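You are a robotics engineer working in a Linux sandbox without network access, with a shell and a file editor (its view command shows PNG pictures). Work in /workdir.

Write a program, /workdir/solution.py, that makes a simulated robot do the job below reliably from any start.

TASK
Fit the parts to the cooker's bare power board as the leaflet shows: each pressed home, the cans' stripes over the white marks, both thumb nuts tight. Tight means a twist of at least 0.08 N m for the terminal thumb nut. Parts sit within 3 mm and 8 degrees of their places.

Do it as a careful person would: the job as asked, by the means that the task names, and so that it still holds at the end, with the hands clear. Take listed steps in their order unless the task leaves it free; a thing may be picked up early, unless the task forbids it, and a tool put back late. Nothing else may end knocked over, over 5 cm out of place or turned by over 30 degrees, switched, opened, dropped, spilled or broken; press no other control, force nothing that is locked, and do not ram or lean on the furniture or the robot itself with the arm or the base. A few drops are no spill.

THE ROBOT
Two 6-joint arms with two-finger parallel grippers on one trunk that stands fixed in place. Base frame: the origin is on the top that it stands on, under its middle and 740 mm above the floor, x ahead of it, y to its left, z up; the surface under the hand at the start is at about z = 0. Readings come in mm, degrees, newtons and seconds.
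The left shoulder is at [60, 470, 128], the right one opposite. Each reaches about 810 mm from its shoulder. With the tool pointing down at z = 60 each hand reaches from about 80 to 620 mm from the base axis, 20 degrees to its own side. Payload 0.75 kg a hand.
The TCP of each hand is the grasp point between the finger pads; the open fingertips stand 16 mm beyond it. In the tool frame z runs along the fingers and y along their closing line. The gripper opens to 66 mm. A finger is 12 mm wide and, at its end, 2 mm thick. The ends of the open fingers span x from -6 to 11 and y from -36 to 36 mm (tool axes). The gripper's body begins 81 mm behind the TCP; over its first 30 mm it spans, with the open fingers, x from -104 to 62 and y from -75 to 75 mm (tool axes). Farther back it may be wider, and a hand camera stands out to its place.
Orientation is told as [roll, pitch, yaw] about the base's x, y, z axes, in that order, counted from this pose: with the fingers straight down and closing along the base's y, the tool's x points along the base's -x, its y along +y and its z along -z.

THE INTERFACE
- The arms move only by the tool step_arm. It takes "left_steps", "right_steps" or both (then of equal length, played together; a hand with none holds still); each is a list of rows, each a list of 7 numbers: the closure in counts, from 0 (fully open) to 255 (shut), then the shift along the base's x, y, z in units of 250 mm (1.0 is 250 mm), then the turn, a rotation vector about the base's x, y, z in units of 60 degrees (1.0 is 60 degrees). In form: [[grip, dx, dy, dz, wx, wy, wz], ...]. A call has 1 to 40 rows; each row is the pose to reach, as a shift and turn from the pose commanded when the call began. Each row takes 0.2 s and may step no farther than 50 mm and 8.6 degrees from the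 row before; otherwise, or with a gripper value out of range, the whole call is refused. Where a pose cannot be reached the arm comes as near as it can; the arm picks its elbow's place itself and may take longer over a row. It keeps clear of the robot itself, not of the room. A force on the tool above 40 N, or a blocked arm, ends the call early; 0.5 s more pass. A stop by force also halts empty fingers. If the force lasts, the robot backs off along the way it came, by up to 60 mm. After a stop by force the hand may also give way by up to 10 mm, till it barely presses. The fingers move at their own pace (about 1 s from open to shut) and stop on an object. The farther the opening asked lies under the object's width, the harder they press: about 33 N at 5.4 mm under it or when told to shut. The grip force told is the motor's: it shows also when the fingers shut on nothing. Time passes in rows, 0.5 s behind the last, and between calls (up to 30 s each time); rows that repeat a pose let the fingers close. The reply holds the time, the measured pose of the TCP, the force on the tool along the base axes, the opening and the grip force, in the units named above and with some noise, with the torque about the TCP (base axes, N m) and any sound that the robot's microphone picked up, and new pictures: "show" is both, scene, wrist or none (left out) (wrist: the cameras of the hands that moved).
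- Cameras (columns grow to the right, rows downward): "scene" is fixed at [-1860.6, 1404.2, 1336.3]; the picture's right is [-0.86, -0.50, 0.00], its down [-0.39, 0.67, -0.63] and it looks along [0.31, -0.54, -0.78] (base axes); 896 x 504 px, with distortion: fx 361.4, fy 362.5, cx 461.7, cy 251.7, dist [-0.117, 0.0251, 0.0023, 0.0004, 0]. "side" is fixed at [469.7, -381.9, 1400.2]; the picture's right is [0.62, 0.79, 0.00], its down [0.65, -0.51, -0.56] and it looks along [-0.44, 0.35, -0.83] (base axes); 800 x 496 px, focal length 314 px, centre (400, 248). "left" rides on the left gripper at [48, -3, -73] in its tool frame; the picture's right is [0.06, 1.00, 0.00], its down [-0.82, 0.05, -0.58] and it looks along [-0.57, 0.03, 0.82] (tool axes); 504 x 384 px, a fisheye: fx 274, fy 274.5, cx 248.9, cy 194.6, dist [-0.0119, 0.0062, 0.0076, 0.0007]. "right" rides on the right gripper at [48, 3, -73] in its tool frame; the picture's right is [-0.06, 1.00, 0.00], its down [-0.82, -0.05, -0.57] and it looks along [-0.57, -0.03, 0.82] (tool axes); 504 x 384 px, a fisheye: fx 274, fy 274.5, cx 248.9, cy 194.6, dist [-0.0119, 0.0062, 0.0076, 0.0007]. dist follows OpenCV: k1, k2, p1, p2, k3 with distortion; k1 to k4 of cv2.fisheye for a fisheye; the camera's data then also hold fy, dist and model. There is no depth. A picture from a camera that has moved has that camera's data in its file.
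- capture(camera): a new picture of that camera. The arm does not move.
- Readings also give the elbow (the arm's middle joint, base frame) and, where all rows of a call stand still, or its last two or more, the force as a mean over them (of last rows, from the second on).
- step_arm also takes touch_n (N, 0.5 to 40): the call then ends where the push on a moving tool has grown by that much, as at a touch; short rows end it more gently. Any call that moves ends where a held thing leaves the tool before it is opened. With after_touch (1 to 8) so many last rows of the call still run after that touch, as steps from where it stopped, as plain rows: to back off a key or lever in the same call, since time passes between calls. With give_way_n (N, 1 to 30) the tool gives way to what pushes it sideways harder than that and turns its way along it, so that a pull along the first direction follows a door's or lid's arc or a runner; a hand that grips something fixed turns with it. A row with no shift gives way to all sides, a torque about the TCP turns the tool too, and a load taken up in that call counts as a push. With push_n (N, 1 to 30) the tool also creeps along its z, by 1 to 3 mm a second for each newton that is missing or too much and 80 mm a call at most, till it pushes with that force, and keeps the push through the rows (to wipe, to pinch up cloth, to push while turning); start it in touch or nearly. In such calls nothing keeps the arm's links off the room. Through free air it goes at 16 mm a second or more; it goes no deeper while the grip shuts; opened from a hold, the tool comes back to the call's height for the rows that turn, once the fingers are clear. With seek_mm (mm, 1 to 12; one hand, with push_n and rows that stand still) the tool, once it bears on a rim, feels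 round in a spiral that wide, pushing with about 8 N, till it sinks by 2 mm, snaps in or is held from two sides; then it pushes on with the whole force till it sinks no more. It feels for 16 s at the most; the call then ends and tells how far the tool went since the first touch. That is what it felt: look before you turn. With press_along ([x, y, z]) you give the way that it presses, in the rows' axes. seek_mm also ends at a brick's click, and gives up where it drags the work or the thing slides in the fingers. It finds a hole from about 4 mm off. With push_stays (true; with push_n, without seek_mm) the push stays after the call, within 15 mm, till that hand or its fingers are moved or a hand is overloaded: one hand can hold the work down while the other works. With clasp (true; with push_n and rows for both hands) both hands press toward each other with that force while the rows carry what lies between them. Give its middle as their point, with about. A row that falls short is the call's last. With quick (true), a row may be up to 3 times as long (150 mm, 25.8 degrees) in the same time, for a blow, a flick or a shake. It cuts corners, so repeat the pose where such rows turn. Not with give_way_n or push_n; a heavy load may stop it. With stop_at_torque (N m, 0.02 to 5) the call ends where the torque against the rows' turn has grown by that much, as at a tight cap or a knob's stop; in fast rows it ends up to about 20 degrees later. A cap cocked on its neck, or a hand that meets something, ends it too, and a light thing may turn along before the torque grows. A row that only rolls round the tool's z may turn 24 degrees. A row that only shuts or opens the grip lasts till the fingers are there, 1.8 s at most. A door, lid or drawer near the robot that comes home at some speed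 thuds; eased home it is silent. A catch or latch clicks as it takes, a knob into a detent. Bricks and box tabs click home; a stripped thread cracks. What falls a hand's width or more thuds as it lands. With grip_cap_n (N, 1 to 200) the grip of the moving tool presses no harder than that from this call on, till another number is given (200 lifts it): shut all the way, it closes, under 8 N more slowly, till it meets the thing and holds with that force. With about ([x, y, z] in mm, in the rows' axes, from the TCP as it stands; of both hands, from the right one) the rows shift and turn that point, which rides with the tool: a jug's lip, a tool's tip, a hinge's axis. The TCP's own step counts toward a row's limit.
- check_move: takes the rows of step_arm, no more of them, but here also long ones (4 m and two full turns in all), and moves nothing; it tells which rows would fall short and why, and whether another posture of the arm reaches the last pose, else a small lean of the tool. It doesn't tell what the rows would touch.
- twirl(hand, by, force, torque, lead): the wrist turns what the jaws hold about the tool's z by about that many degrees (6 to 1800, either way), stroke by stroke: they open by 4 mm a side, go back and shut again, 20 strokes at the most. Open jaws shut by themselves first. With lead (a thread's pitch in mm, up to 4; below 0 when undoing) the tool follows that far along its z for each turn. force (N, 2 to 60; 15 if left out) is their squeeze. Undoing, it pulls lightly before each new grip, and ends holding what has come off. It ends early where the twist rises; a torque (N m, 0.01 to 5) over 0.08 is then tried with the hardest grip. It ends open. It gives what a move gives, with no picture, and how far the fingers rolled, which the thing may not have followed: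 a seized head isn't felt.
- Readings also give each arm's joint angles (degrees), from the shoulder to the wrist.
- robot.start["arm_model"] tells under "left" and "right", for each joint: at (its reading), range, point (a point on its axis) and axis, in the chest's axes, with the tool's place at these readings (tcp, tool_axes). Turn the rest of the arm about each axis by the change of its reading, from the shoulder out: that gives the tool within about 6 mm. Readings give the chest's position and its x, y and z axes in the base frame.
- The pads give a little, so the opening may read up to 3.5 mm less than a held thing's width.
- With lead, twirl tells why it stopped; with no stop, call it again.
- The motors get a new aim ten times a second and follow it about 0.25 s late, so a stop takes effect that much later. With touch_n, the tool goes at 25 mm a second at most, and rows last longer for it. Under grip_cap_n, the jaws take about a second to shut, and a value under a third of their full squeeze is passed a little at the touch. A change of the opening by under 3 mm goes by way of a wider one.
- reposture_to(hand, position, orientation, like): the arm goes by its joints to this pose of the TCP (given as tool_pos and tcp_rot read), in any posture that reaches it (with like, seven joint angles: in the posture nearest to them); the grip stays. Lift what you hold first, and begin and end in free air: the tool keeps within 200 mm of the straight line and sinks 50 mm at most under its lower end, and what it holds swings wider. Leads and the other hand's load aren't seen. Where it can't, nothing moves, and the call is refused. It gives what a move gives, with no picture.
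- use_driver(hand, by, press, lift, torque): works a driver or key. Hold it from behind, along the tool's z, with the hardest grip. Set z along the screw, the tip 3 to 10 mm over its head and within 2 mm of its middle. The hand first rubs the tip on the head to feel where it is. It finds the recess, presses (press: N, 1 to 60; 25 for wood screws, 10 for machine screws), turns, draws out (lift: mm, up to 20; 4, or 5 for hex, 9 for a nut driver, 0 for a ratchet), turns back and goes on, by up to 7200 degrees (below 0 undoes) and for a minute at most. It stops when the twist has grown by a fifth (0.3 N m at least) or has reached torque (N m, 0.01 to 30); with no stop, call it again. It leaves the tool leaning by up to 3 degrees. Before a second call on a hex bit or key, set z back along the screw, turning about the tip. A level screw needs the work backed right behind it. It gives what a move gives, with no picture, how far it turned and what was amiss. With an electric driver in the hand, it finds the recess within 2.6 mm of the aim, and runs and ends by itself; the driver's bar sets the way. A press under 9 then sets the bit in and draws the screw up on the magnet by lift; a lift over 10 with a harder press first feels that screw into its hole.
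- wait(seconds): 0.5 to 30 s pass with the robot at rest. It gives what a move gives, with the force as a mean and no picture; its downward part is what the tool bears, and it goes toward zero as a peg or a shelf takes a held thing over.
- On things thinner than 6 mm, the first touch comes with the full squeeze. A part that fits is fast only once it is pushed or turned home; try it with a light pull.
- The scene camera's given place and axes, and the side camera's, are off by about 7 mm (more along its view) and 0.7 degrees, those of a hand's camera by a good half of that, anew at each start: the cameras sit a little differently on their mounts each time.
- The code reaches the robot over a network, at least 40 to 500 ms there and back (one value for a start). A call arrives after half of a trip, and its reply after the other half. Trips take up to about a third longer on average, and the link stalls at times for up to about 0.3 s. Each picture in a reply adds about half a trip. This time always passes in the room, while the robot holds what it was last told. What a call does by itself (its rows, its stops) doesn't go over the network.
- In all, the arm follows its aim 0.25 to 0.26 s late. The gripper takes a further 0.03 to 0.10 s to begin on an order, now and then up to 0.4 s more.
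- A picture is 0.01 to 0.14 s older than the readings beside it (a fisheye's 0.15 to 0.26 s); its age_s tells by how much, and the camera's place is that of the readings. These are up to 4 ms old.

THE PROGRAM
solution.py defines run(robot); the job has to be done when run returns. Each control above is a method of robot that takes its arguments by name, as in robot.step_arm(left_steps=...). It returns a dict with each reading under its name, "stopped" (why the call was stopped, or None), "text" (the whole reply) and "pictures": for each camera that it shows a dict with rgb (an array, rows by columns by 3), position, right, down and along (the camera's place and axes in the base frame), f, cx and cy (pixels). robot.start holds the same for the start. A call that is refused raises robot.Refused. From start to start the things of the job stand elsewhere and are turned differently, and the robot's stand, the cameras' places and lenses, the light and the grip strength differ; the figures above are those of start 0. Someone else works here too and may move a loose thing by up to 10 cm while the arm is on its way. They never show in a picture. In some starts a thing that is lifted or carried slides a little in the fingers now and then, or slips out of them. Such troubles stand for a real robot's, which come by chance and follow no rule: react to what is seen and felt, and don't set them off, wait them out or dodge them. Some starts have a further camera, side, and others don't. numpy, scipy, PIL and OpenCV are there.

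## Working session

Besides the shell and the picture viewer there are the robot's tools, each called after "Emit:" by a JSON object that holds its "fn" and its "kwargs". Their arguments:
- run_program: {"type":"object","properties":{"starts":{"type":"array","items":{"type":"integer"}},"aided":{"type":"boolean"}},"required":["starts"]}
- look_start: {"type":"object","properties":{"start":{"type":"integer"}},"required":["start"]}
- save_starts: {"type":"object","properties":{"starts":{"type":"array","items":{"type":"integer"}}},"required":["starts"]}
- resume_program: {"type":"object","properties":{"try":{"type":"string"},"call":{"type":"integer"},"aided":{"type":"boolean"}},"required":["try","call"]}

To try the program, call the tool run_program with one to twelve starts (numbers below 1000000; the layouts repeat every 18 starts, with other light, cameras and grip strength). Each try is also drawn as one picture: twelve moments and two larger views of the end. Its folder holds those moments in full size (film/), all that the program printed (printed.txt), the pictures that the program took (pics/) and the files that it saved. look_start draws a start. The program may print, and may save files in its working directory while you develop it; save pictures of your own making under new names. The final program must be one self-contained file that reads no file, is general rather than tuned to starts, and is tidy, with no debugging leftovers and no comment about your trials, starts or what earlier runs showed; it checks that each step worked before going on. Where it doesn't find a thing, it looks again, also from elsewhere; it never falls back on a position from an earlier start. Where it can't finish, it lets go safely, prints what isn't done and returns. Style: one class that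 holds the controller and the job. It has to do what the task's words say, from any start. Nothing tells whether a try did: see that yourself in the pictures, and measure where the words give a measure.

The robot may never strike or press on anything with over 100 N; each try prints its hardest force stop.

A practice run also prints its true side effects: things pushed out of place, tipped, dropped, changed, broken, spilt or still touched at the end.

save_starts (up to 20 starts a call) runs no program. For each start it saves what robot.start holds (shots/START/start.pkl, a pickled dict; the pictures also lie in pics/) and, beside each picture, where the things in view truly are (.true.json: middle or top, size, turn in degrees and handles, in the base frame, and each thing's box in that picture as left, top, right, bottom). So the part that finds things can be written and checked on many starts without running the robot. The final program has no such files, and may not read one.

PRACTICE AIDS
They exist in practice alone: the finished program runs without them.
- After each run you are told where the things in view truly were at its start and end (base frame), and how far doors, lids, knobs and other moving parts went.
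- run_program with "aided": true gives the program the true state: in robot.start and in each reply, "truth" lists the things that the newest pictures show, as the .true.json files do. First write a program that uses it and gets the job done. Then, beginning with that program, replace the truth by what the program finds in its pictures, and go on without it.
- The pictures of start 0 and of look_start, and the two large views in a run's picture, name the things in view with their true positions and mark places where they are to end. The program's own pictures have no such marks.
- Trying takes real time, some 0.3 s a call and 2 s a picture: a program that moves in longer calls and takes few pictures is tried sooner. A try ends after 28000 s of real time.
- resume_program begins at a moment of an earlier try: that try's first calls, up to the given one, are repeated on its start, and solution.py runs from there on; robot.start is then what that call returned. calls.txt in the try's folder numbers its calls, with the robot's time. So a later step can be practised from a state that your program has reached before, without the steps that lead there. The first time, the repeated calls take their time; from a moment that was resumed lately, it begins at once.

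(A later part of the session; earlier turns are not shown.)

View /workdir/runs/002_start0/film.png

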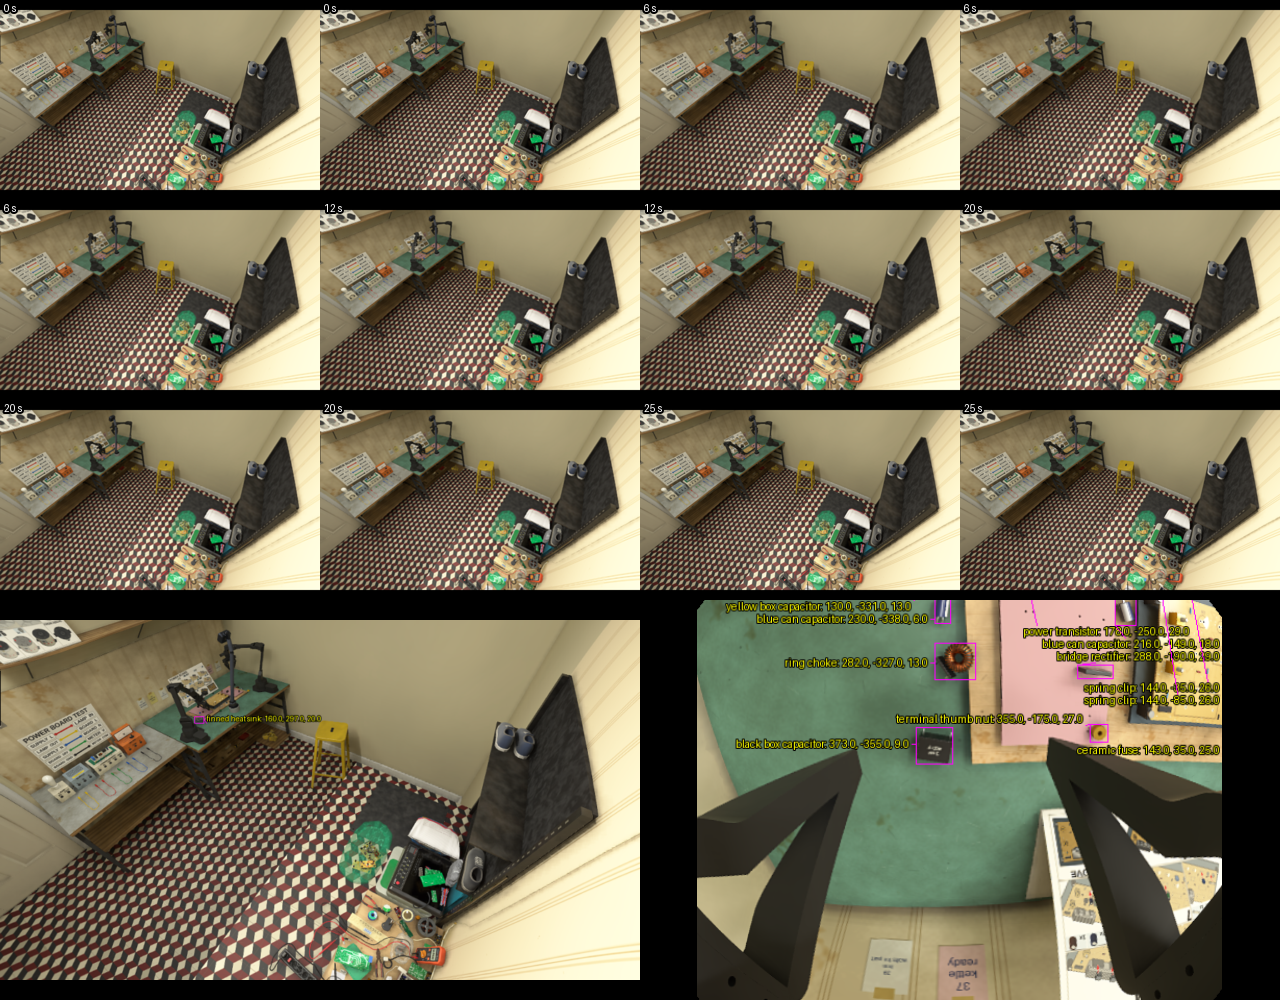

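```bash
cd /workdir; cat > dev/mont.py <<'EOF'
import sys,cv2,numpy as np,os
def mont(ims,cols=3,scale=1.0,labels=None,rot=False):
    out=[]
    for i,im in enumerate(ims):
        lab=labels[i] if labels else None
        if isinstance(im,str):
            lab=lab or os.path.basename(im); im=cv2.imread(im)
        if rot: im=im[::-1,::-1]
        im=cv2.resize(im,None,fx=scale,fy=scale,interpolation=cv2.INTER_CUBIC if scale>=1 else cv2.INTER_AREA)
        if lab: cv2.putText(im,lab,(4,16),0,0.5,(0,0,0),3); cv2.putText(im,lab,(4,16),0,0.5,(0,255,255),1)
        out.append(im)
    h=max(i.shape[0] for i in out); w=max(i.shape[1] for i in out)
    rows=(len(out)+cols-1)//cols
    M=np.zeros((rows*h,cols*w,3),np.uint8)
    for k,im in enumerate(out): M[k//cols*h:k//cols*h+im.shape[0],k%cols*w:k%cols*w+im.shape[1]]=im
    return M
if __name__=='__main__':
    o,cols,scale,rot=sys.argv[1:5]
    cv2.imwrite(o,mont(sys.argv[5:],int(cols),float(scale),rot=int(rot)))
EOF
cd runs/002_start0/pics; python3 /workdir/dev/mont.py /tmp/m.png 2 1.8 1 002_left.png 003_left.png 005_left.png 006_left.png 007_left.png 010_left.png
```

```text
(no output)
```

View /tmp/m.png

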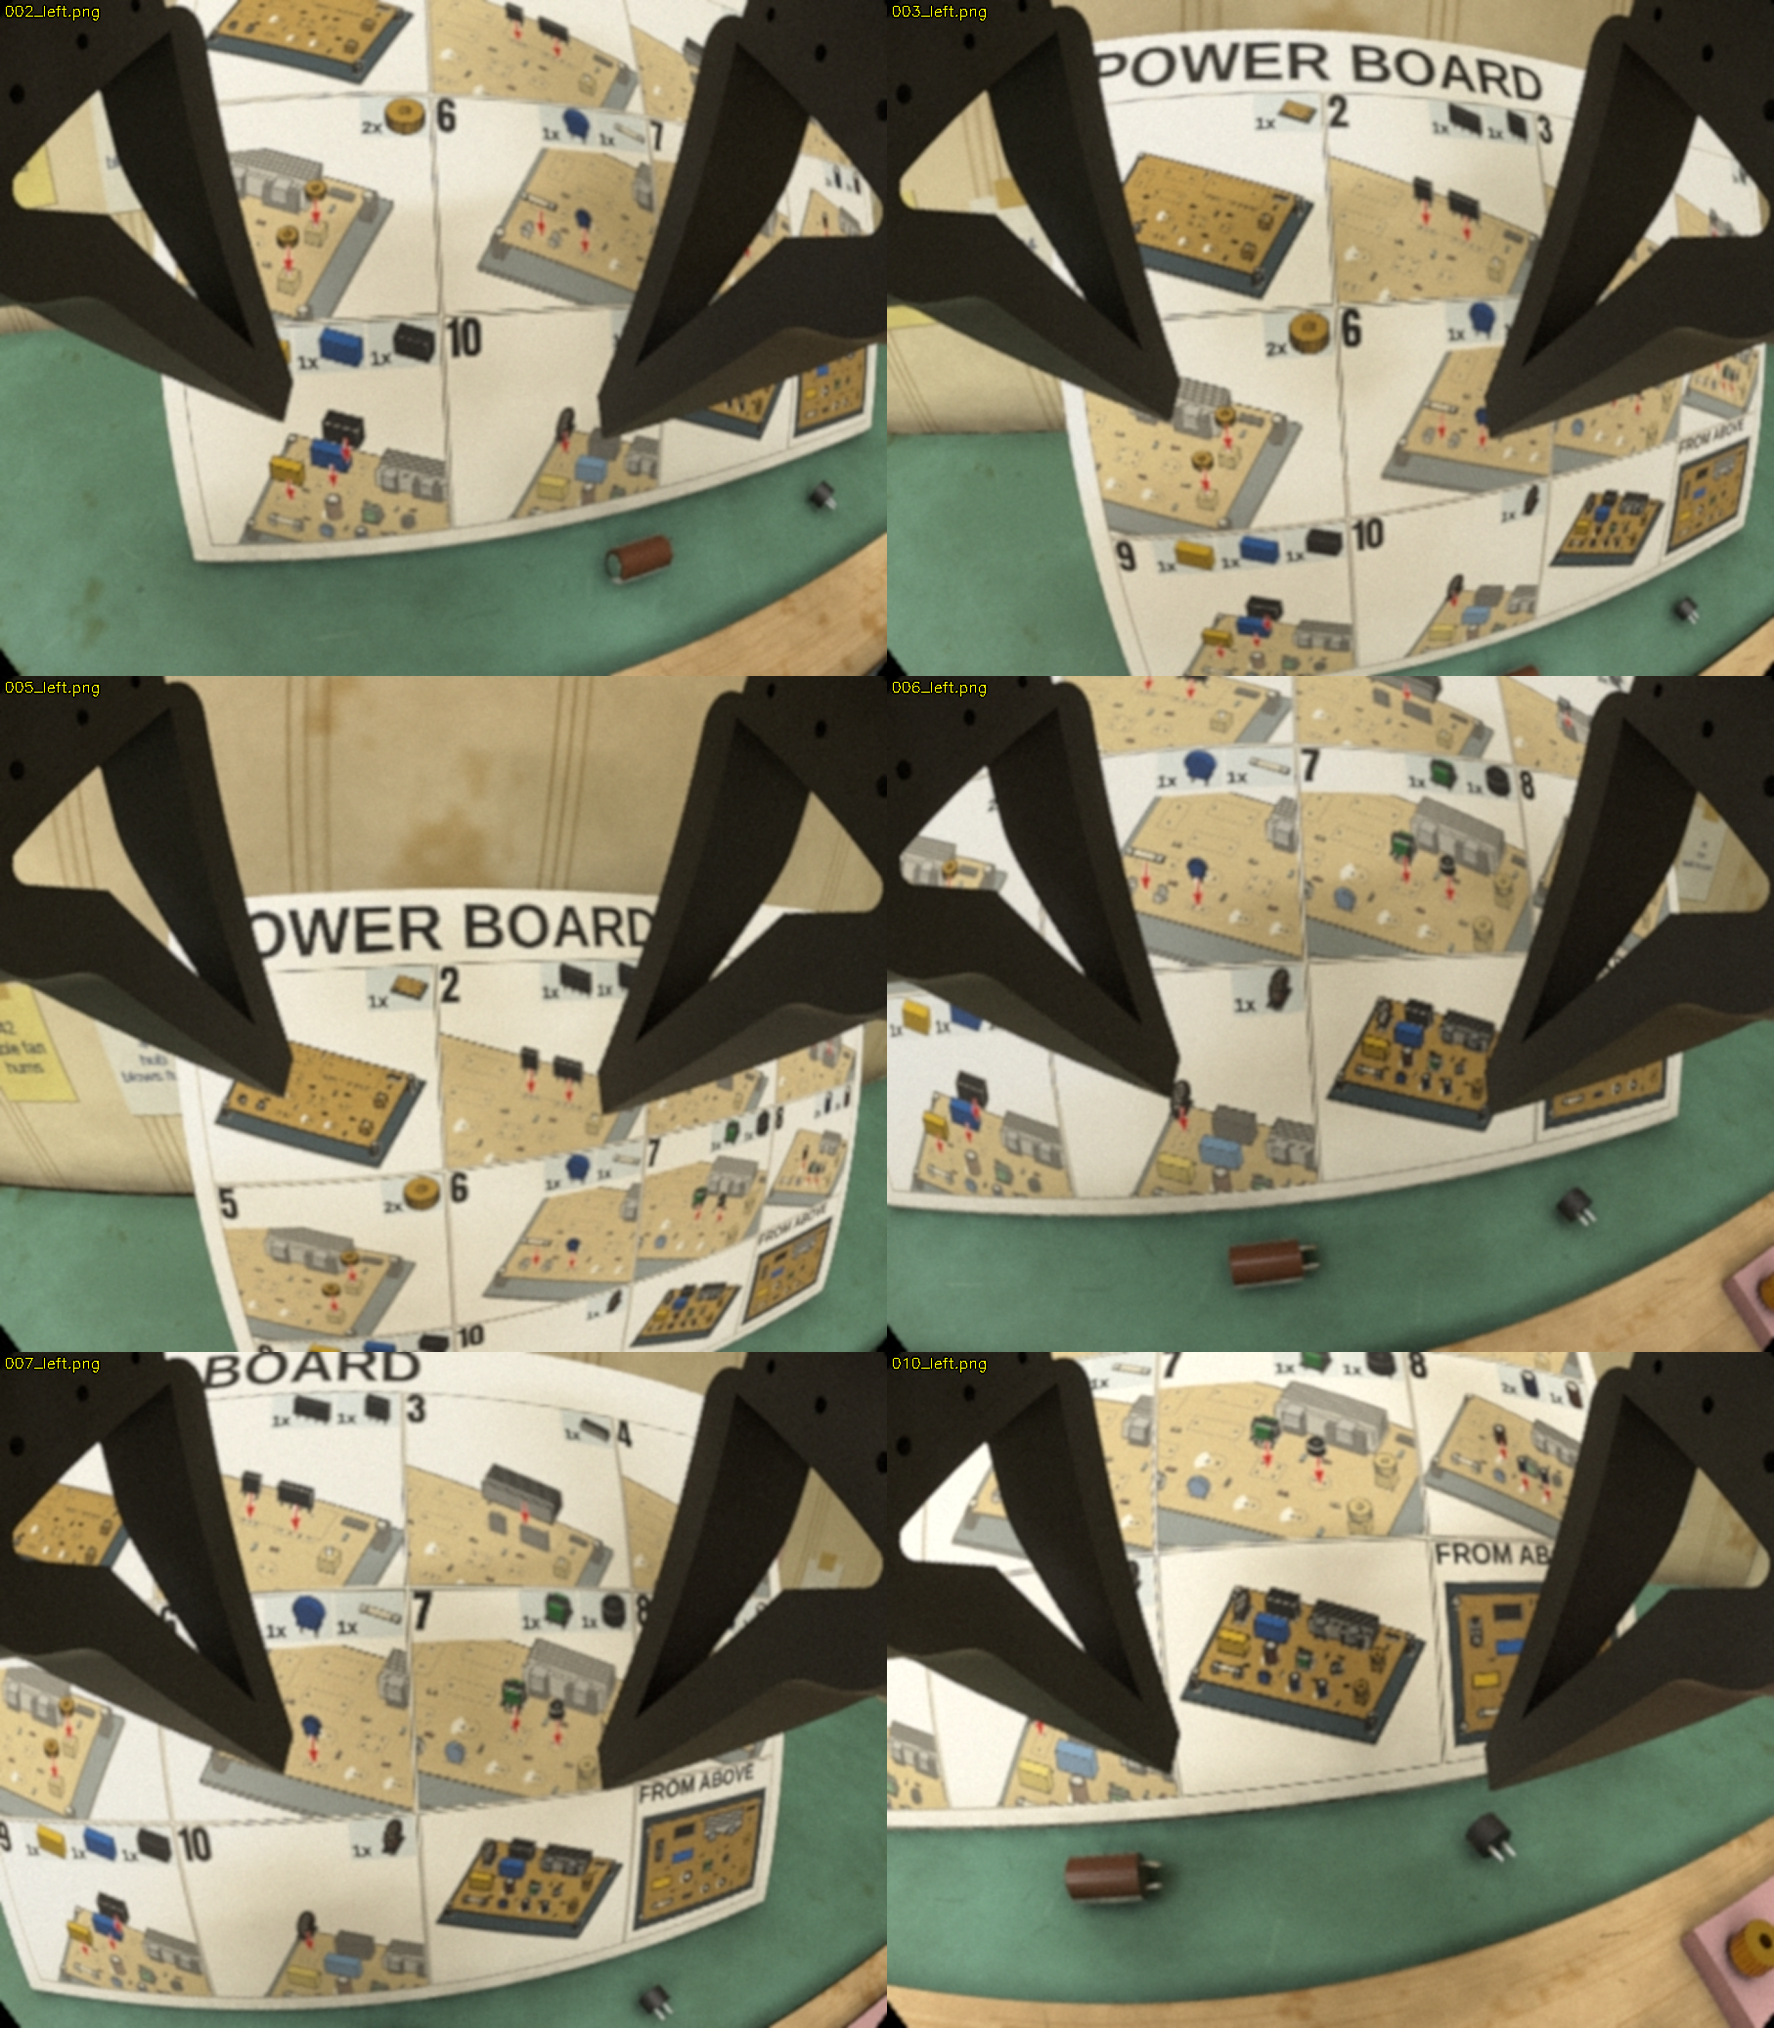

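```bash
cd /workdir; python3 dev/mont.py /tmp/m.png 4 0.95 1 $(for i in 1 2 3 4 5 6 7 8 9 10 11 12 13 14 15 16 17 18 19 0; do echo shots/$i/pics/000_right.png; done); python3 - <<'EOF'
import pickle
for s in range(20):
    p=pickle.load(open(f'shots/{s}/start.pkl','rb'))
    for c in('left','right'):
        q=p['pictures'][c]; print(s,c,q['f'],q['fy'],q['cx'],q['cy'],q['dist'],q['model'],end=' | ')
    print(p['pictures']['scene']['position'],p['pictures']['side']['position'],p['chest position'],p['left_opening'])
EOF
```

```text
0 left 274.0 274.5 248.9 194.6 [-0.0119  0.0062  0.0076  0.0007] fisheye | 0 right 274.0 274.5 248.9 194.6 [-0.0119  0.0062  0.0076  0.0007] fisheye | [-1860.6  1404.2  1336.3] [ 469.7 -381.9 1400.2] [-0.0, -0.1, 127.9] 66.1
1 left 274.0 274.5 248.9 194.6 [-0.0119  0.0062  0.0076  0.0007] fisheye | 1 right 274.0 274.5 248.9 194.6 [-0.0119  0.0062  0.0076  0.0007] fisheye | [-1717.9  1583.2  1355.7] [-116.  1443.4 1511.8] [0.0, -0.1, 128.0] 65.9
2 left 274.0 274.5 248.9 194.6 [-0.0119  0.0062  0.0076  0.0007] fisheye | 2 right 274.0 274.5 248.9 194.6 [-0.0119  0.0062  0.0076  0.0007] fisheye | [-91.   14.3 644.3] [ 323.4 -413.  1497.7] [-0.0, 0.1, 128.1] 66.0
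3 left 274.0 274.5 248.9 194.6 [-0.0119  0.0062  0.0076  0.0007] fisheye | 3 right 274.0 274.5 248.9 194.6 [-0.0119  0.0062  0.0076  0.0007] fisheye | [ 489.6 1586.5  462.6] [-902.3 2605.4 1528. ] [-0.0, 0.1, 128.1] 66.0
4 left 274.0 274.5 248.9 194.6 [-0.0119  0.0062  0.0076  0.0007] fisheye | 4 right 274.0 274.5 248.9 194.6 [-0.0119  0.0062  0.0076  0.0007] fisheye | [-1527.4  1475.6  1558. ] [-1846.8  1852.7   801.8] [0.0, -0.0, 128.2] 65.9
5 left 274.0 274.5 248.9 194.6 [-0.0119  0.0062  0.0076  0.0007] fisheye | 5 right 274.0 274.5 248.9 194.6 [-0.0119  0.0062  0.0076  0.0007] fisheye | [ 511.1 1793.1 1299.6] [-920.2 2639.2 1497.7] [-0.0, 0.0, 127.9] 66.0
6 left 274.0 274.5 248.9 194.6 [-0.0119  0.0062  0.0076  0.0007] fisheye | 6 right 274.0 274.5 248.9 194.6 [-0.0119  0.0062  0.0076  0.0007] fisheye | [-806.2 1846.9 1236.3] [-1943.4  1421.6  1234.8] [-0.1, -0.1, 128.0] 66.0
7 left 274.0 274.5 248.9 194.6 [-0.0119  0.0062  0.0076  0.0007] fisheye | 7 right 274.0 274.5 248.9 194.6 [-0.0119  0.0062  0.0076  0.0007] fisheye | [-829.2 1601.7 1577.2] [ 535.2 1688.  1338.2] [0.0, 0.1, 128.2] 65.9
8 left 274.0 274.5 248.9 194.6 [-0.0119  0.0062  0.0076  0.0007] fisheye | 8 right 274.0 274.5 248.9 194.6 [-0.0119  0.0062  0.0076  0.0007] fisheye | [-1540.2  1420.2  1567.9] [-1095.6  1847.1  1265.9] [-0.1, 0.1, 128.0] 66.0
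9 left 274.0 274.5 248.9 194.6 [-0.0119  0.0062  0.0076  0.0007] fisheye | 9 right 274.0 274.5 248.9 194.6 [-0.0119  0.0062  0.0076  0.0007] fisheye | [ 599.  2340.6 1056.3] [-1363.2  1477.8  1544.5] [-0.1, -0.2, 128.0] 66.1
10 left 274.0 274.5 248.9 194.6 [-0.0119  0.0062  0.0076  0.0007] fisheye | 10 right 274.0 274.5 248.9 194.6 [-0.0119  0.0062  0.0076  0.0007] fisheye | [-901.1 2237.8 1283.3] [ 509.4 1695.  1282.7] [-0.1, 0.1, 128.0] 66.0
11 left 274.0 274.5 248.9 194.6 [-0.0119  0.0062  0.0076  0.0007] fisheye | 11 right 274.0 274.5 248.9 194.6 [-0.0119  0.0062  0.0076  0.0007] fisheye | [-8.98e+01  5.00e-01  6.44e+02] [ 518.2 1436.   811.9] [-0.0, -0.1, 128.1] 66.0
12 left 274.0 274.5 248.9 194.6 [-0.0119  0.0062  0.0076  0.0007] fisheye | 12 right 274.0 274.5 248.9 194.6 [-0.0119  0.0062  0.0076  0.0007] fisheye | [-861.6 1697.6 1435.5] [ 422.9 -346.  1434.3] [-0.0, 0.1, 128.1] 65.9
13 left 274.0 274.5 248.9 194.6 [-0.0119  0.0062  0.0076  0.0007] fisheye | 13 right 274.0 274.5 248.9 194.6 [-0.0119  0.0062  0.0076  0.0007] fisheye | [ 435.4 1986.5  577.7] [-1461.3  1379.   1589.8] [0.1, 0.1, 127.9] 66.0
14 left 274.0 274.5 248.9 194.6 [-0.0119  0.0062  0.0076  0.0007] fisheye | 14 right 274.0 274.5 248.9 194.6 [-0.0119  0.0062  0.0076  0.0007] fisheye | [-212.3 1608.4 1363.8] [-2058.6  1608.6  1586.7] [-0.0, -0.0, 128.2] 66.0
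15 left 274.0 274.5 248.9 194.6 [-0.0119  0.0062  0.0076  0.0007] fisheye | 15 right 274.0 274.5 248.9 194.6 [-0.0119  0.0062  0.0076  0.0007] fisheye | [-1261.7  1528.4  1559.6] [-245.  1450.  1559.6] [-0.2, 0.0, 128.1] 65.9
16 left 274.0 274.5 248.9 194.6 [-0.0119  0.0062  0.0076  0.0007] fisheye | 16 right 274.0 274.5 248.9 194.6 [-0.0119  0.0062  0.0076  0.0007] fisheye | [-94.4  -3.1 639.9] [ -50.6 2043.7 1435.7] [0.1, 0.0, 128.1] 66.1
17 left 274.0 274.5 248.9 194.6 [-0.0119  0.0062  0.0076  0.0007] fisheye | 17 right 274.0 274.5 248.9 194.6 [-0.0119  0.0062  0.0076  0.0007] fisheye | [-1335.6  1650.   1473.7] [ 209.5 1283.3 1473.5] [-0.1, -0.2, 128.0] 65.9
18 left 274.0 274.5 248.9 194.6 [-0.0119  0.0062  0.0076  0.0007] fisheye | 18 right 274.0 274.5 248.9 194.6 [-0.0119  0.0062  0.0076  0.0007] fisheye | [ 466.2 1706.3 1314.6] [-941.3 2216.1 1315. ] [-0.0, -0.0, 128.0] 65.9
19 left 274.0 274.5 248.9 194.6 [-0.0119  0.0062  0.0076  0.0007] fisheye | 19 right 274.0 274.5 248.9 194.6 [-0.0119  0.0062  0.0076  0.0007] fisheye | [-1762.3  1364.1  1529.2] [-721.9 2121.6 1530.3] [-0.1, -0.0, 127.8] 65.9
```

View /tmp/m.png

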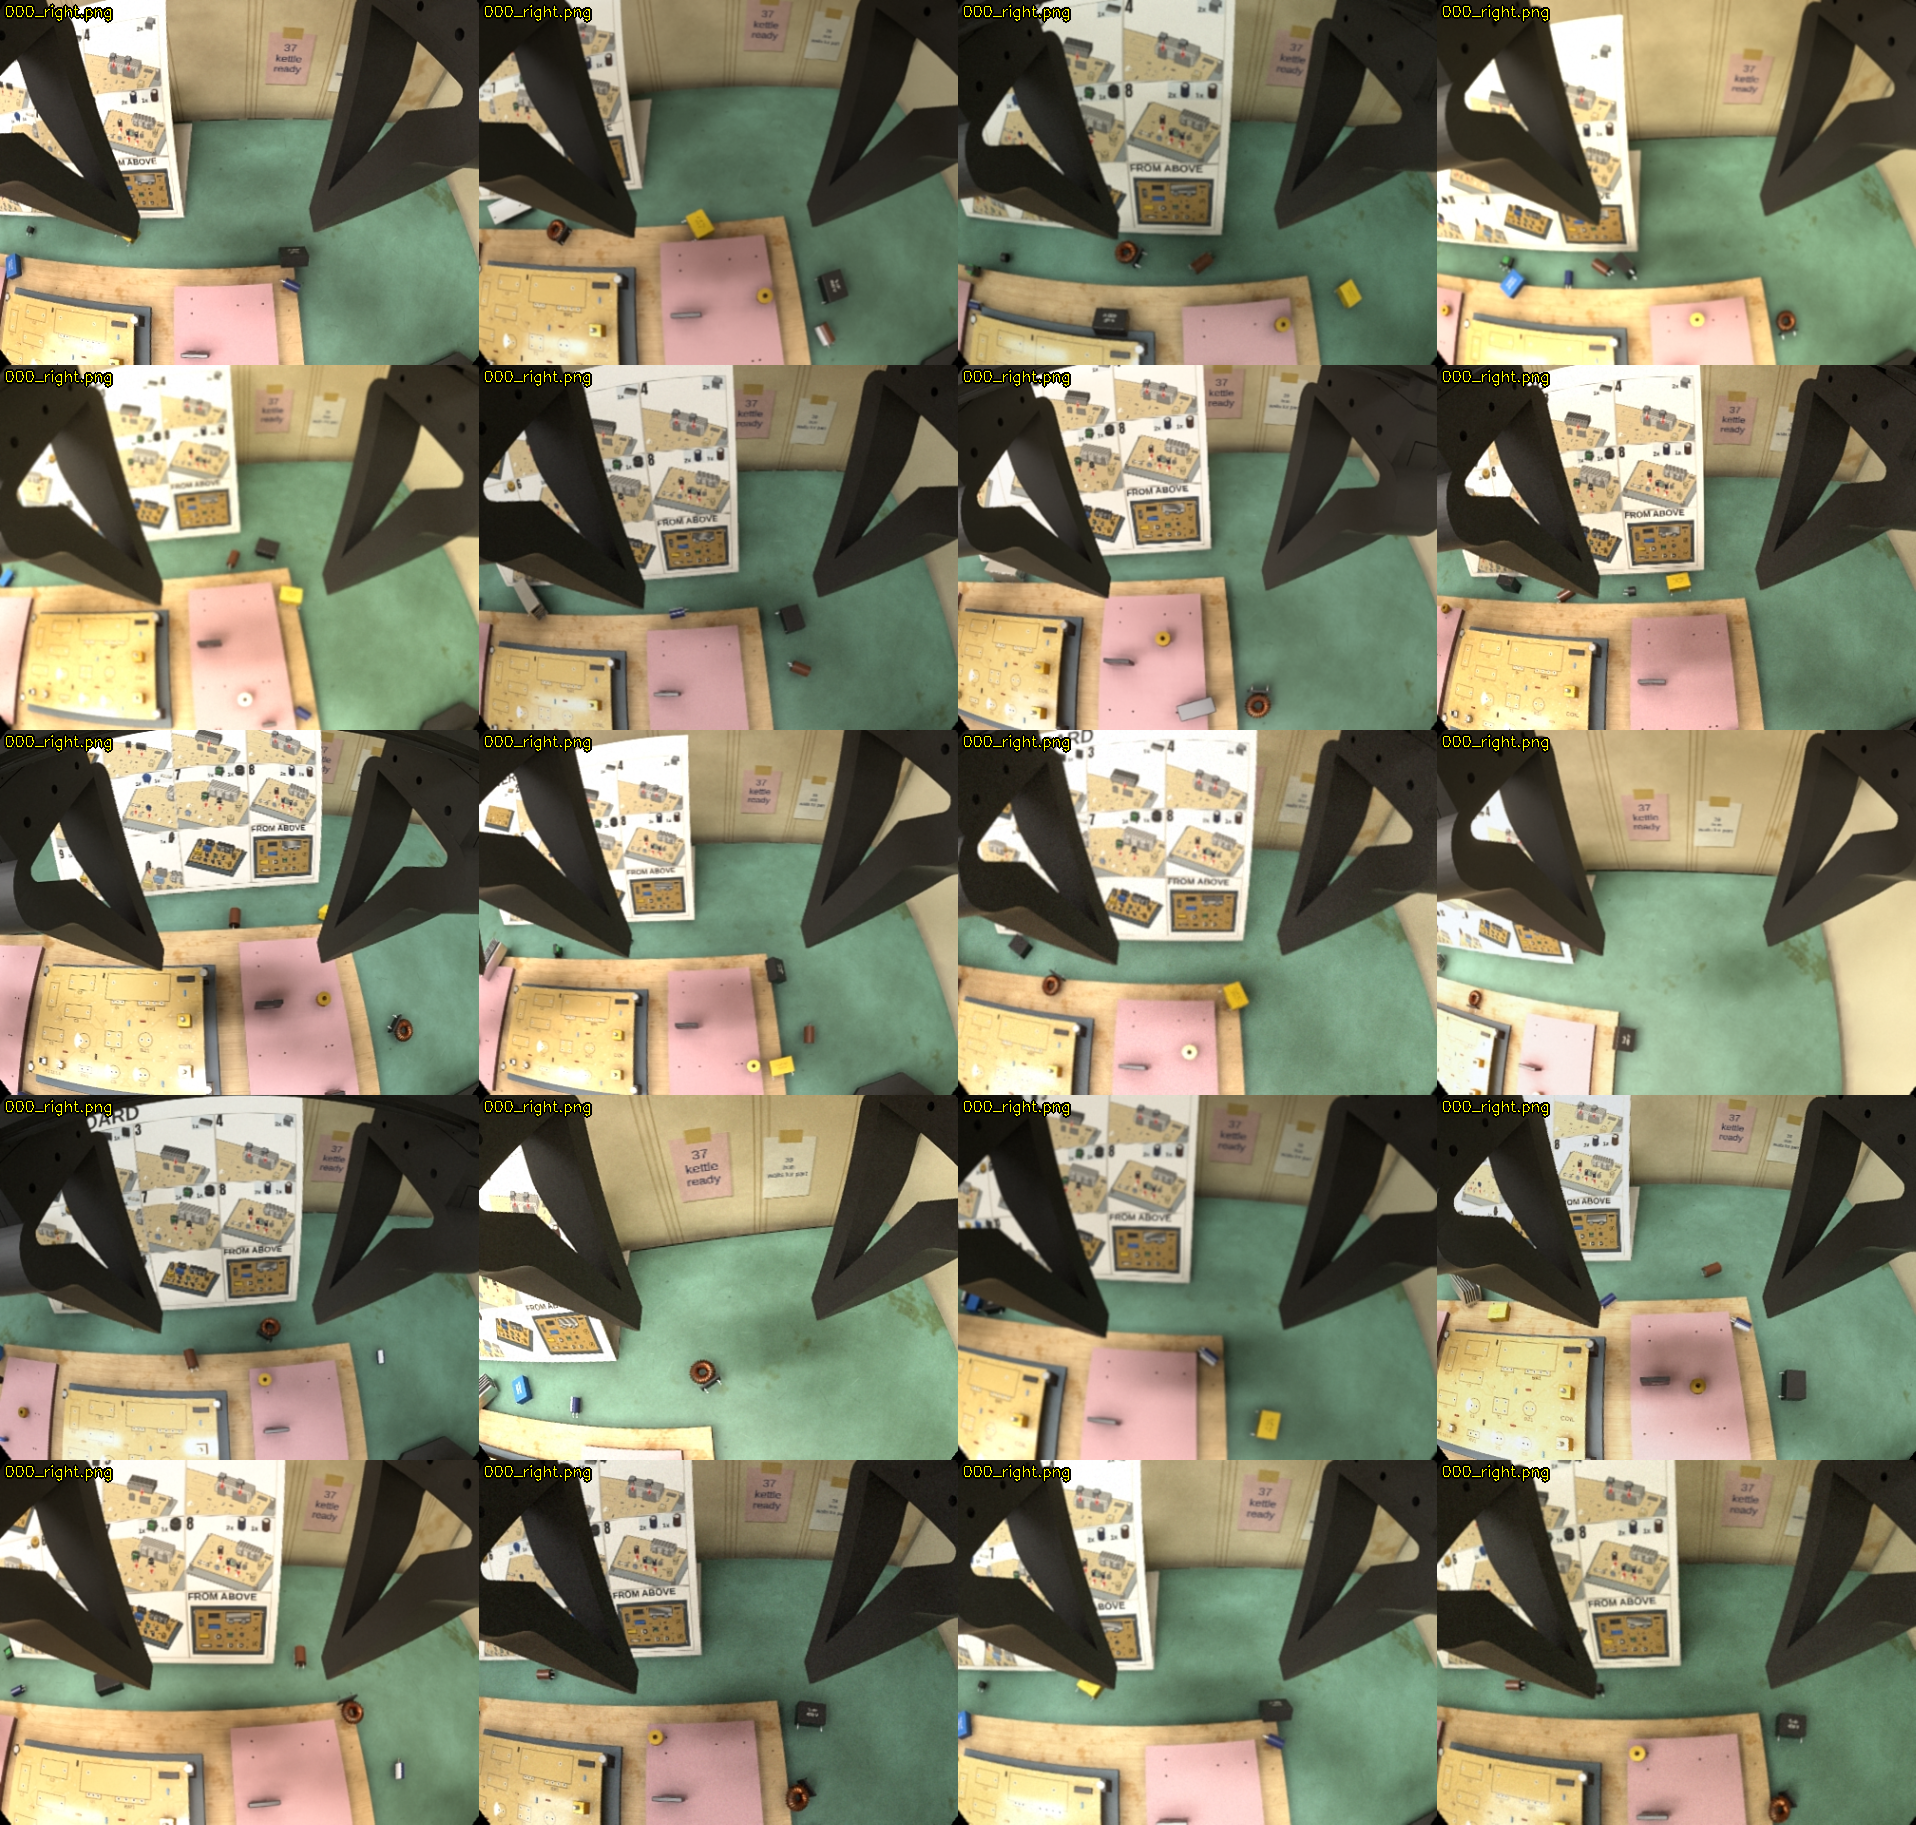

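```bash
cd /workdir; cat > dev/xk.py <<'EOF'
import numpy as np, pickle, os, time, sys
from scipy.spatial.transform import Rotation as Rot
R0=np.diag([-1.,1,-1])
D=np.pi/180
def rot(rpy): return Rot.from_euler('xyz',rpy,degrees=True).as_matrix()@R0
def rpy(R): return Rot.from_matrix(R@R0.T).as_euler('xyz',degrees=True)
def Rx(a): c,s=np.cos(a*D),np.sin(a*D); return np.array([[1,0,0],[0,c,-s],[0,s,c]])
def Ry(a): c,s=np.cos(a*D),np.sin(a*D); return np.array([[c,0,s],[0,1,0],[-s,0,c]])
def Rz(a): c,s=np.cos(a*D),np.sin(a*D); return np.array([[c,-s,0],[s,c,0],[0,0,1]])
SG={'left':-1,'right':1}
SH={'left':np.array([60,470,128.]),'right':np.array([60,-470,128.])}
UP=np.array([59.55,0,300.]); L1=np.hypot(59.55,300); A1=np.degrees(np.arctan2(59.55,300)); L2=300.; L3=199.7
RT=np.array([[0,0,1],[0,1,0],[-1,0,0.]])
LO=np.array([-175,-104,2,-175,-105,-175.]); HI=np.array([175,70,178,175,126,175.])
def q6(q): q=list(q); return np.array(q[:2]+q[3:],float)
def fk(h,q):
    s=SG[h]
    R=Rz(s*q[0])@Ry(q[1]); p=SH[h]+R@UP
    R=R@Ry(q[2]-90); p=p+R[:,0]*L2
    R=R@Rx(s*q[3])@Ry(q[4])@Rx(s*q[5]); p=p+R[:,0]*L3
    return p,R@RT
def ik(h,p,R,flip=False):
    s=SG[h]; w=np.asarray(p,float)-R[:,2]*L3-SH[h]
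    a=np.degrees(np.arctan2(w[1],w[0])); r=np.hypot(w[0],w[1]); d=np.hypot(r,w[2])
    if d>L1+L2-3: return None
    el=np.degrees(np.arctan2(w[2],r))
    b1=np.degrees(np.arccos((L1*L1+d*d-L2*L2)/(2*L1*d))); b2=np.degrees(np.arccos((L2*L2+d*d-L1*L1)/(2*L2*d)))
    q1=90-(el+b1)-A1; pit=b2-el; q2=pit+90-q1
    M=(Rz(a)@Ry(pit)).T@R@RT.T
    q4=np.degrees(np.arccos(np.clip(M[0,0],-1,1))); q3=np.degrees(np.arctan2(M[1,0],-M[2,0])); q5=np.degrees(np.arctan2(M[0,1],M[0,2]))
    if flip: q4=-q4; q3=(q3+360)%360-180; q5=(q5+360)%360-180
    q=np.array([s*a,q1,q2,s*q3,q4,s*q5])
    if (q<LO+2).any() or (q>HI-2).any(): return None
    return q
CAMP=np.array([48,0,-73.])
def look(target,dist,yaw,pitch,off=25):
    """tool pose so that target is at dist from the camera, 'off' degrees from tool z"""
    R=Rz(yaw)@Ry(pitch)@R0
    v=R@np.array([-np.sin(off*D),0,np.cos(off*D)])
    return np.array(target,float)-v*dist-R@CAMP,R
class C:
    def __init__(s,r):
        s.r=r; s.last=r.start; s.log=[dict(r.start)]
        s.cmd={h:[np.array(r.start[h+'_tool_pos'],float),rot(r.start[h+'_tcp_rot'])] for h in('left','right')}
        s.g={'left':0,'right':0}; s.verbose=False
    def meas(s,h): return np.array(s.last[h+'_tool_pos'],float),rot(s.last[h+'_tcp_rot'])
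    def rec(s,o,h,tag,t0):
        s.last=o; o=dict(o); o['hand']=h; o['tag']=tag; o['cmd']=[x.copy() for x in s.cmd[h]]; o['wall']=time.time()-t0; o['grip']=s.g[h]; s.log.append(o)
        extra=[l for l in o['text'].split('\n') if not l.startswith(('left_','right_','chest','clock','left joints','right joints','stops so far'))]
        print(len(s.log)-1,tag,h,'cmd',s.cmd[h][0].round(1),rpy(s.cmd[h][1]).round(1),'got',o[h+'_tool_pos'],o[h+'_tcp_rot'],'F',o.get(h+'_mean force',o[h+'_wrist_force']),'op',o[h+'_opening'],o[h+'_grip_force'],'t',o['clock'],'wall %.1f'%o['wall'],extra)
    def go(s,h,p,R=None,show='none',tag='',step=35,ang=8,hold=2,g=None,**k):
        p0,Rc=s.cmd[h]
        if R is None: R=Rc
        if g is not None: s.g[h]=g
        d=np.array(p,float)-p0; w=Rot.from_matrix(R@Rc.T).as_rotvec(degrees=True)
        n=int(max(1,np.ceil(np.linalg.norm(d)/step),np.ceil(np.linalg.norm(w)/ang)))
        ql=None
        for i in range(1,n+1):
            q=ik(h,p0+d*i/n,Rot.from_rotvec(w*i/n,degrees=True).as_matrix()@Rc)
            if q is None or (ql is not None and abs(q-ql).max()>60): print('unreachable',tag,h,np.round(p),rpy(R).round()); return None
            ql=q
        if n+hold>40:
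            s.go(h,p0+d/2,Rot.from_rotvec(w/2,degrees=True).as_matrix()@Rc,step=step,ang=ang,hold=0)
            return s.go(h,p,R,show,tag,step,ang,hold,**k)
        rows=[[s.g[h],*(d*i/n/250),*(w*i/n/60)] for i in range(1,n+1)]
        rows+=[rows[-1]]*hold
        t0=time.time()
        o=s.r.step_arm(**{h+'_steps':[[float(x) for x in r] for r in rows]},show=show,**k)
        s.cmd[h]=[np.array(p,float),R]; s.rec(o,h,tag,t0)
        if 'now the measured one' in o['text'] or 'out of reach' in o['text'] or o['stopped']: s.cmd[h]=list(s.meas(h))
        return o
    def jgo(s,h,p,R,show='none',tag='',hold=2,zmin=None):
        """joint-space interpolation given as cartesian rows"""
        p0,Rc=s.cmd[h]; qa=ik(h,p0,Rc); qb=ik(h,p,R)
        if qa is None: qa=q6(s.last[h+'_joint angles'])
        if qb is None: print('unreachable',tag,h,np.round(p),rpy(R).round()); return None
        for n in range(1,200):
            P=[(p0,Rc)]+[fk(h,qa+(qb-qa)*i/n) for i in range(1,n+1)]
            if all(np.linalg.norm(a[0]-b[0])<40 and Rot.from_matrix(a[1]@b[1].T).magnitude()<8*D for a,b in zip(P,P[1:])): break
        P=P[1:]+[P[-1]]*hold
        if zmin is not None and min(a[0][2] for a in P)<zmin: print('too low',tag); return None
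        while P:
            ch,P=P[:20],P[20:]; p0,Rc=s.cmd[h]
            rows=[[float(x) for x in [s.g[h],*((a-p0)/250),*(Rot.from_matrix(b@Rc.T).as_rotvec(degrees=True)/60)]] for a,b in ch]
            t0=time.time()
            o=s.r.step_arm(**{h+'_steps':rows},show='none' if P else show)
            s.cmd[h]=list(ch[-1]); s.rec(o,h,tag,t0)
            if 'now the measured one' in o['text'] or 'out of reach' in o['text'] or o['stopped']: s.cmd[h]=list(s.meas(h)); return None
        return o
    def save(s,name='log.pkl'): pickle.dump(s.log,open(name,'wb'))
def origin(truth):
    for t in truth:
        if t['name']=='bridge rectifier': return np.array([t['centre'][0]-30,t['centre'][1]+175,0.])
EOF
python3 - <<'EOF'
import sys; sys.path.insert(0,'/workdir/dev')
from xk import *
L=pickle.load(open('/workdir/runs/002_start0/log.pkl','rb'))
for o in L[::2]:
    for h in('left','right'):
        q=q6(o[h+'_joint angles']); p,R=fk(h,q)
        print(h,(p-o[h+'_tool_pos']).round(1),(rpy(R)-o[h+'_tcp_rot']).round(2), None if ik(h,p,R) is None else (ik(h,p,R)-q).round(3))
    for c,pc in o['pictures'].items():
        R=rot(o[c+'_tcp_rot']); print('   cam',c,(R.T@(pc['position']-o[c+'_tool_pos'])).round(2),(R.T@np.c_[pc['right'],pc['down'],pc['along']]).T.round(4).tolist())
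EOF
cat > solution.py <<'EOF'
import sys; sys.path.insert(0,'/workdir/dev')
from xk import *
def run(robot):
    c=C(robot); O=origin(robot.start['truth']); rng=np.random.default_rng(1)
    park={'left':([300,380,250],Rz(-20)@R0),'right':([300,-380,250],Rz(20)@R0)}
    for h in park: c.jgo(h,*park[h])
    for h in park:
        s=-SG[h]
        k=0
        while k<45:
            if k<20: t=O+[rng.uniform(-150,150),s*rng.uniform(60,330),15]; dist=rng.uniform(170,280)
            else: t=O+[rng.uniform(-130,70),s*rng.uniform(-80,100),35]; dist=rng.uniform(140,230)
            az=np.degrees(np.arctan2(t[1]-SH[h][1],t[0]-60))
            p,R=look(t,dist,az+rng.uniform(-110,110),rng.uniform(-20,30))
            q=ik(h,p,R)
            if q is None or p[2]<85 or q[4]<20 or p[0]>O[0]+150 or (p-R[:,2]*150)[0]<90: continue
            if c.jgo(h,p,R,'wrist',tag='cal',zmin=80,hold=3) is not None: k+=1
        c.go(h,c.cmd[h][0]+[0,s*30,40])
        c.jgo(h,*park[h])
    c.save()
EOF
```

```text
left [-0.4  0.3  0.2] [-0.01  0.1  -0.03] [ 0. -0.  0. -0. -0.  0.]
right [-0.1  0.   0.5] [ 0.03  0.05 -0.  ] [-0.  0.  0.  0. -0. -0.]
   cam right [ 46.47   3.46 -72.44] [[-0.0583, 0.9983, 0.0003], [-0.8166, -0.0474, -0.5752], [-0.5743, -0.0337, 0.8179]]
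left [-0.3 -0.3 -0.1] [ 0.03  0.09 -0.12] [-0.  0. -0.  0.  0. -0.]
right [ 0.1 -0.3  0.3] [ 0.03 -0.05  0.1 ] [ 0.  0. -0.  0.  0.  0.]
   cam left [ 48.97  -3.71 -73.56] [[0.0616, 0.9981, -0.0005], [-0.8165, 0.0501, -0.5752], [-0.574, 0.0359, 0.8181]]
left [-0.5 -0.6 -0.3] [-0.04  0.09  0.01] [ 0.  0. -0.  0.  0.  0.]
right [-0.  -0.1  0. ] [ 0.03 -0.05  0.1 ] [-0.  0. -0.  0.  0. -0.]
   cam left [ 48.83  -3.77 -73.55] [[0.0623, 0.998, -0.0014], [-0.8166, 0.0503, -0.575], [-0.5739, 0.0371, 0.8182]]
left [-0.3 -0.1 -0.1] [ 0.01  0.09 -0.1 ] None
right [ 0.1 -0.  -0.1] [-0.07  0.05  0.1 ] [-0.  0. -0.  0.  0. -0.]
   cam left [ 48.83  -3.46 -73.73] [[0.061, 0.9982, -0.0008], [-0.8163, 0.0495, -0.5755], [-0.5744, 0.0358, 0.8179]]
left [ 0.2 -0.   0.3] [-0.03 -0.02 -0.06] None
right [ 0.  -0.   0.3] [-0.02 -0.03  0.1 ] [-0. -0. -0.  0.  0. -0.]
   cam left [ 48.99  -3.61 -73.79] [[0.062, 0.9981, -0.0001], [-0.8162, 0.0506, -0.5756], [-0.5744, 0.0358, 0.8178]]
left [ 0.2 -0.2  0.3] [-0.11  0.03 -0.03] [ 0.  0.  0. -0.  0.  0.]
right [-0.3  0.  -0.3] [0.02 0.1  0.1 ] [ 0.  0. -0.  0.  0.  0.]
   cam left [ 49.46  -3.46 -73.3 ] [[0.0612, 0.9981, 0.001], [-0.8162, 0.0507, -0.5756], [-0.5745, 0.0344, 0.8178]]
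left [-0.1 -0.   0.3] [ 0.05  0.05 -0.13] [ 0. -0.  0.  0.  0.  0.]
right [-0.4  0.  -0. ] [0.07 0.02 0.1 ] [-0.  0. -0. -0.  0. -0.]
   cam left [ 47.17  -4.46 -73.14] [[0.0606, 0.9982, -0.0016], [-0.817, 0.0487, -0.5746], [-0.5735, 0.0361, 0.8185]]
```

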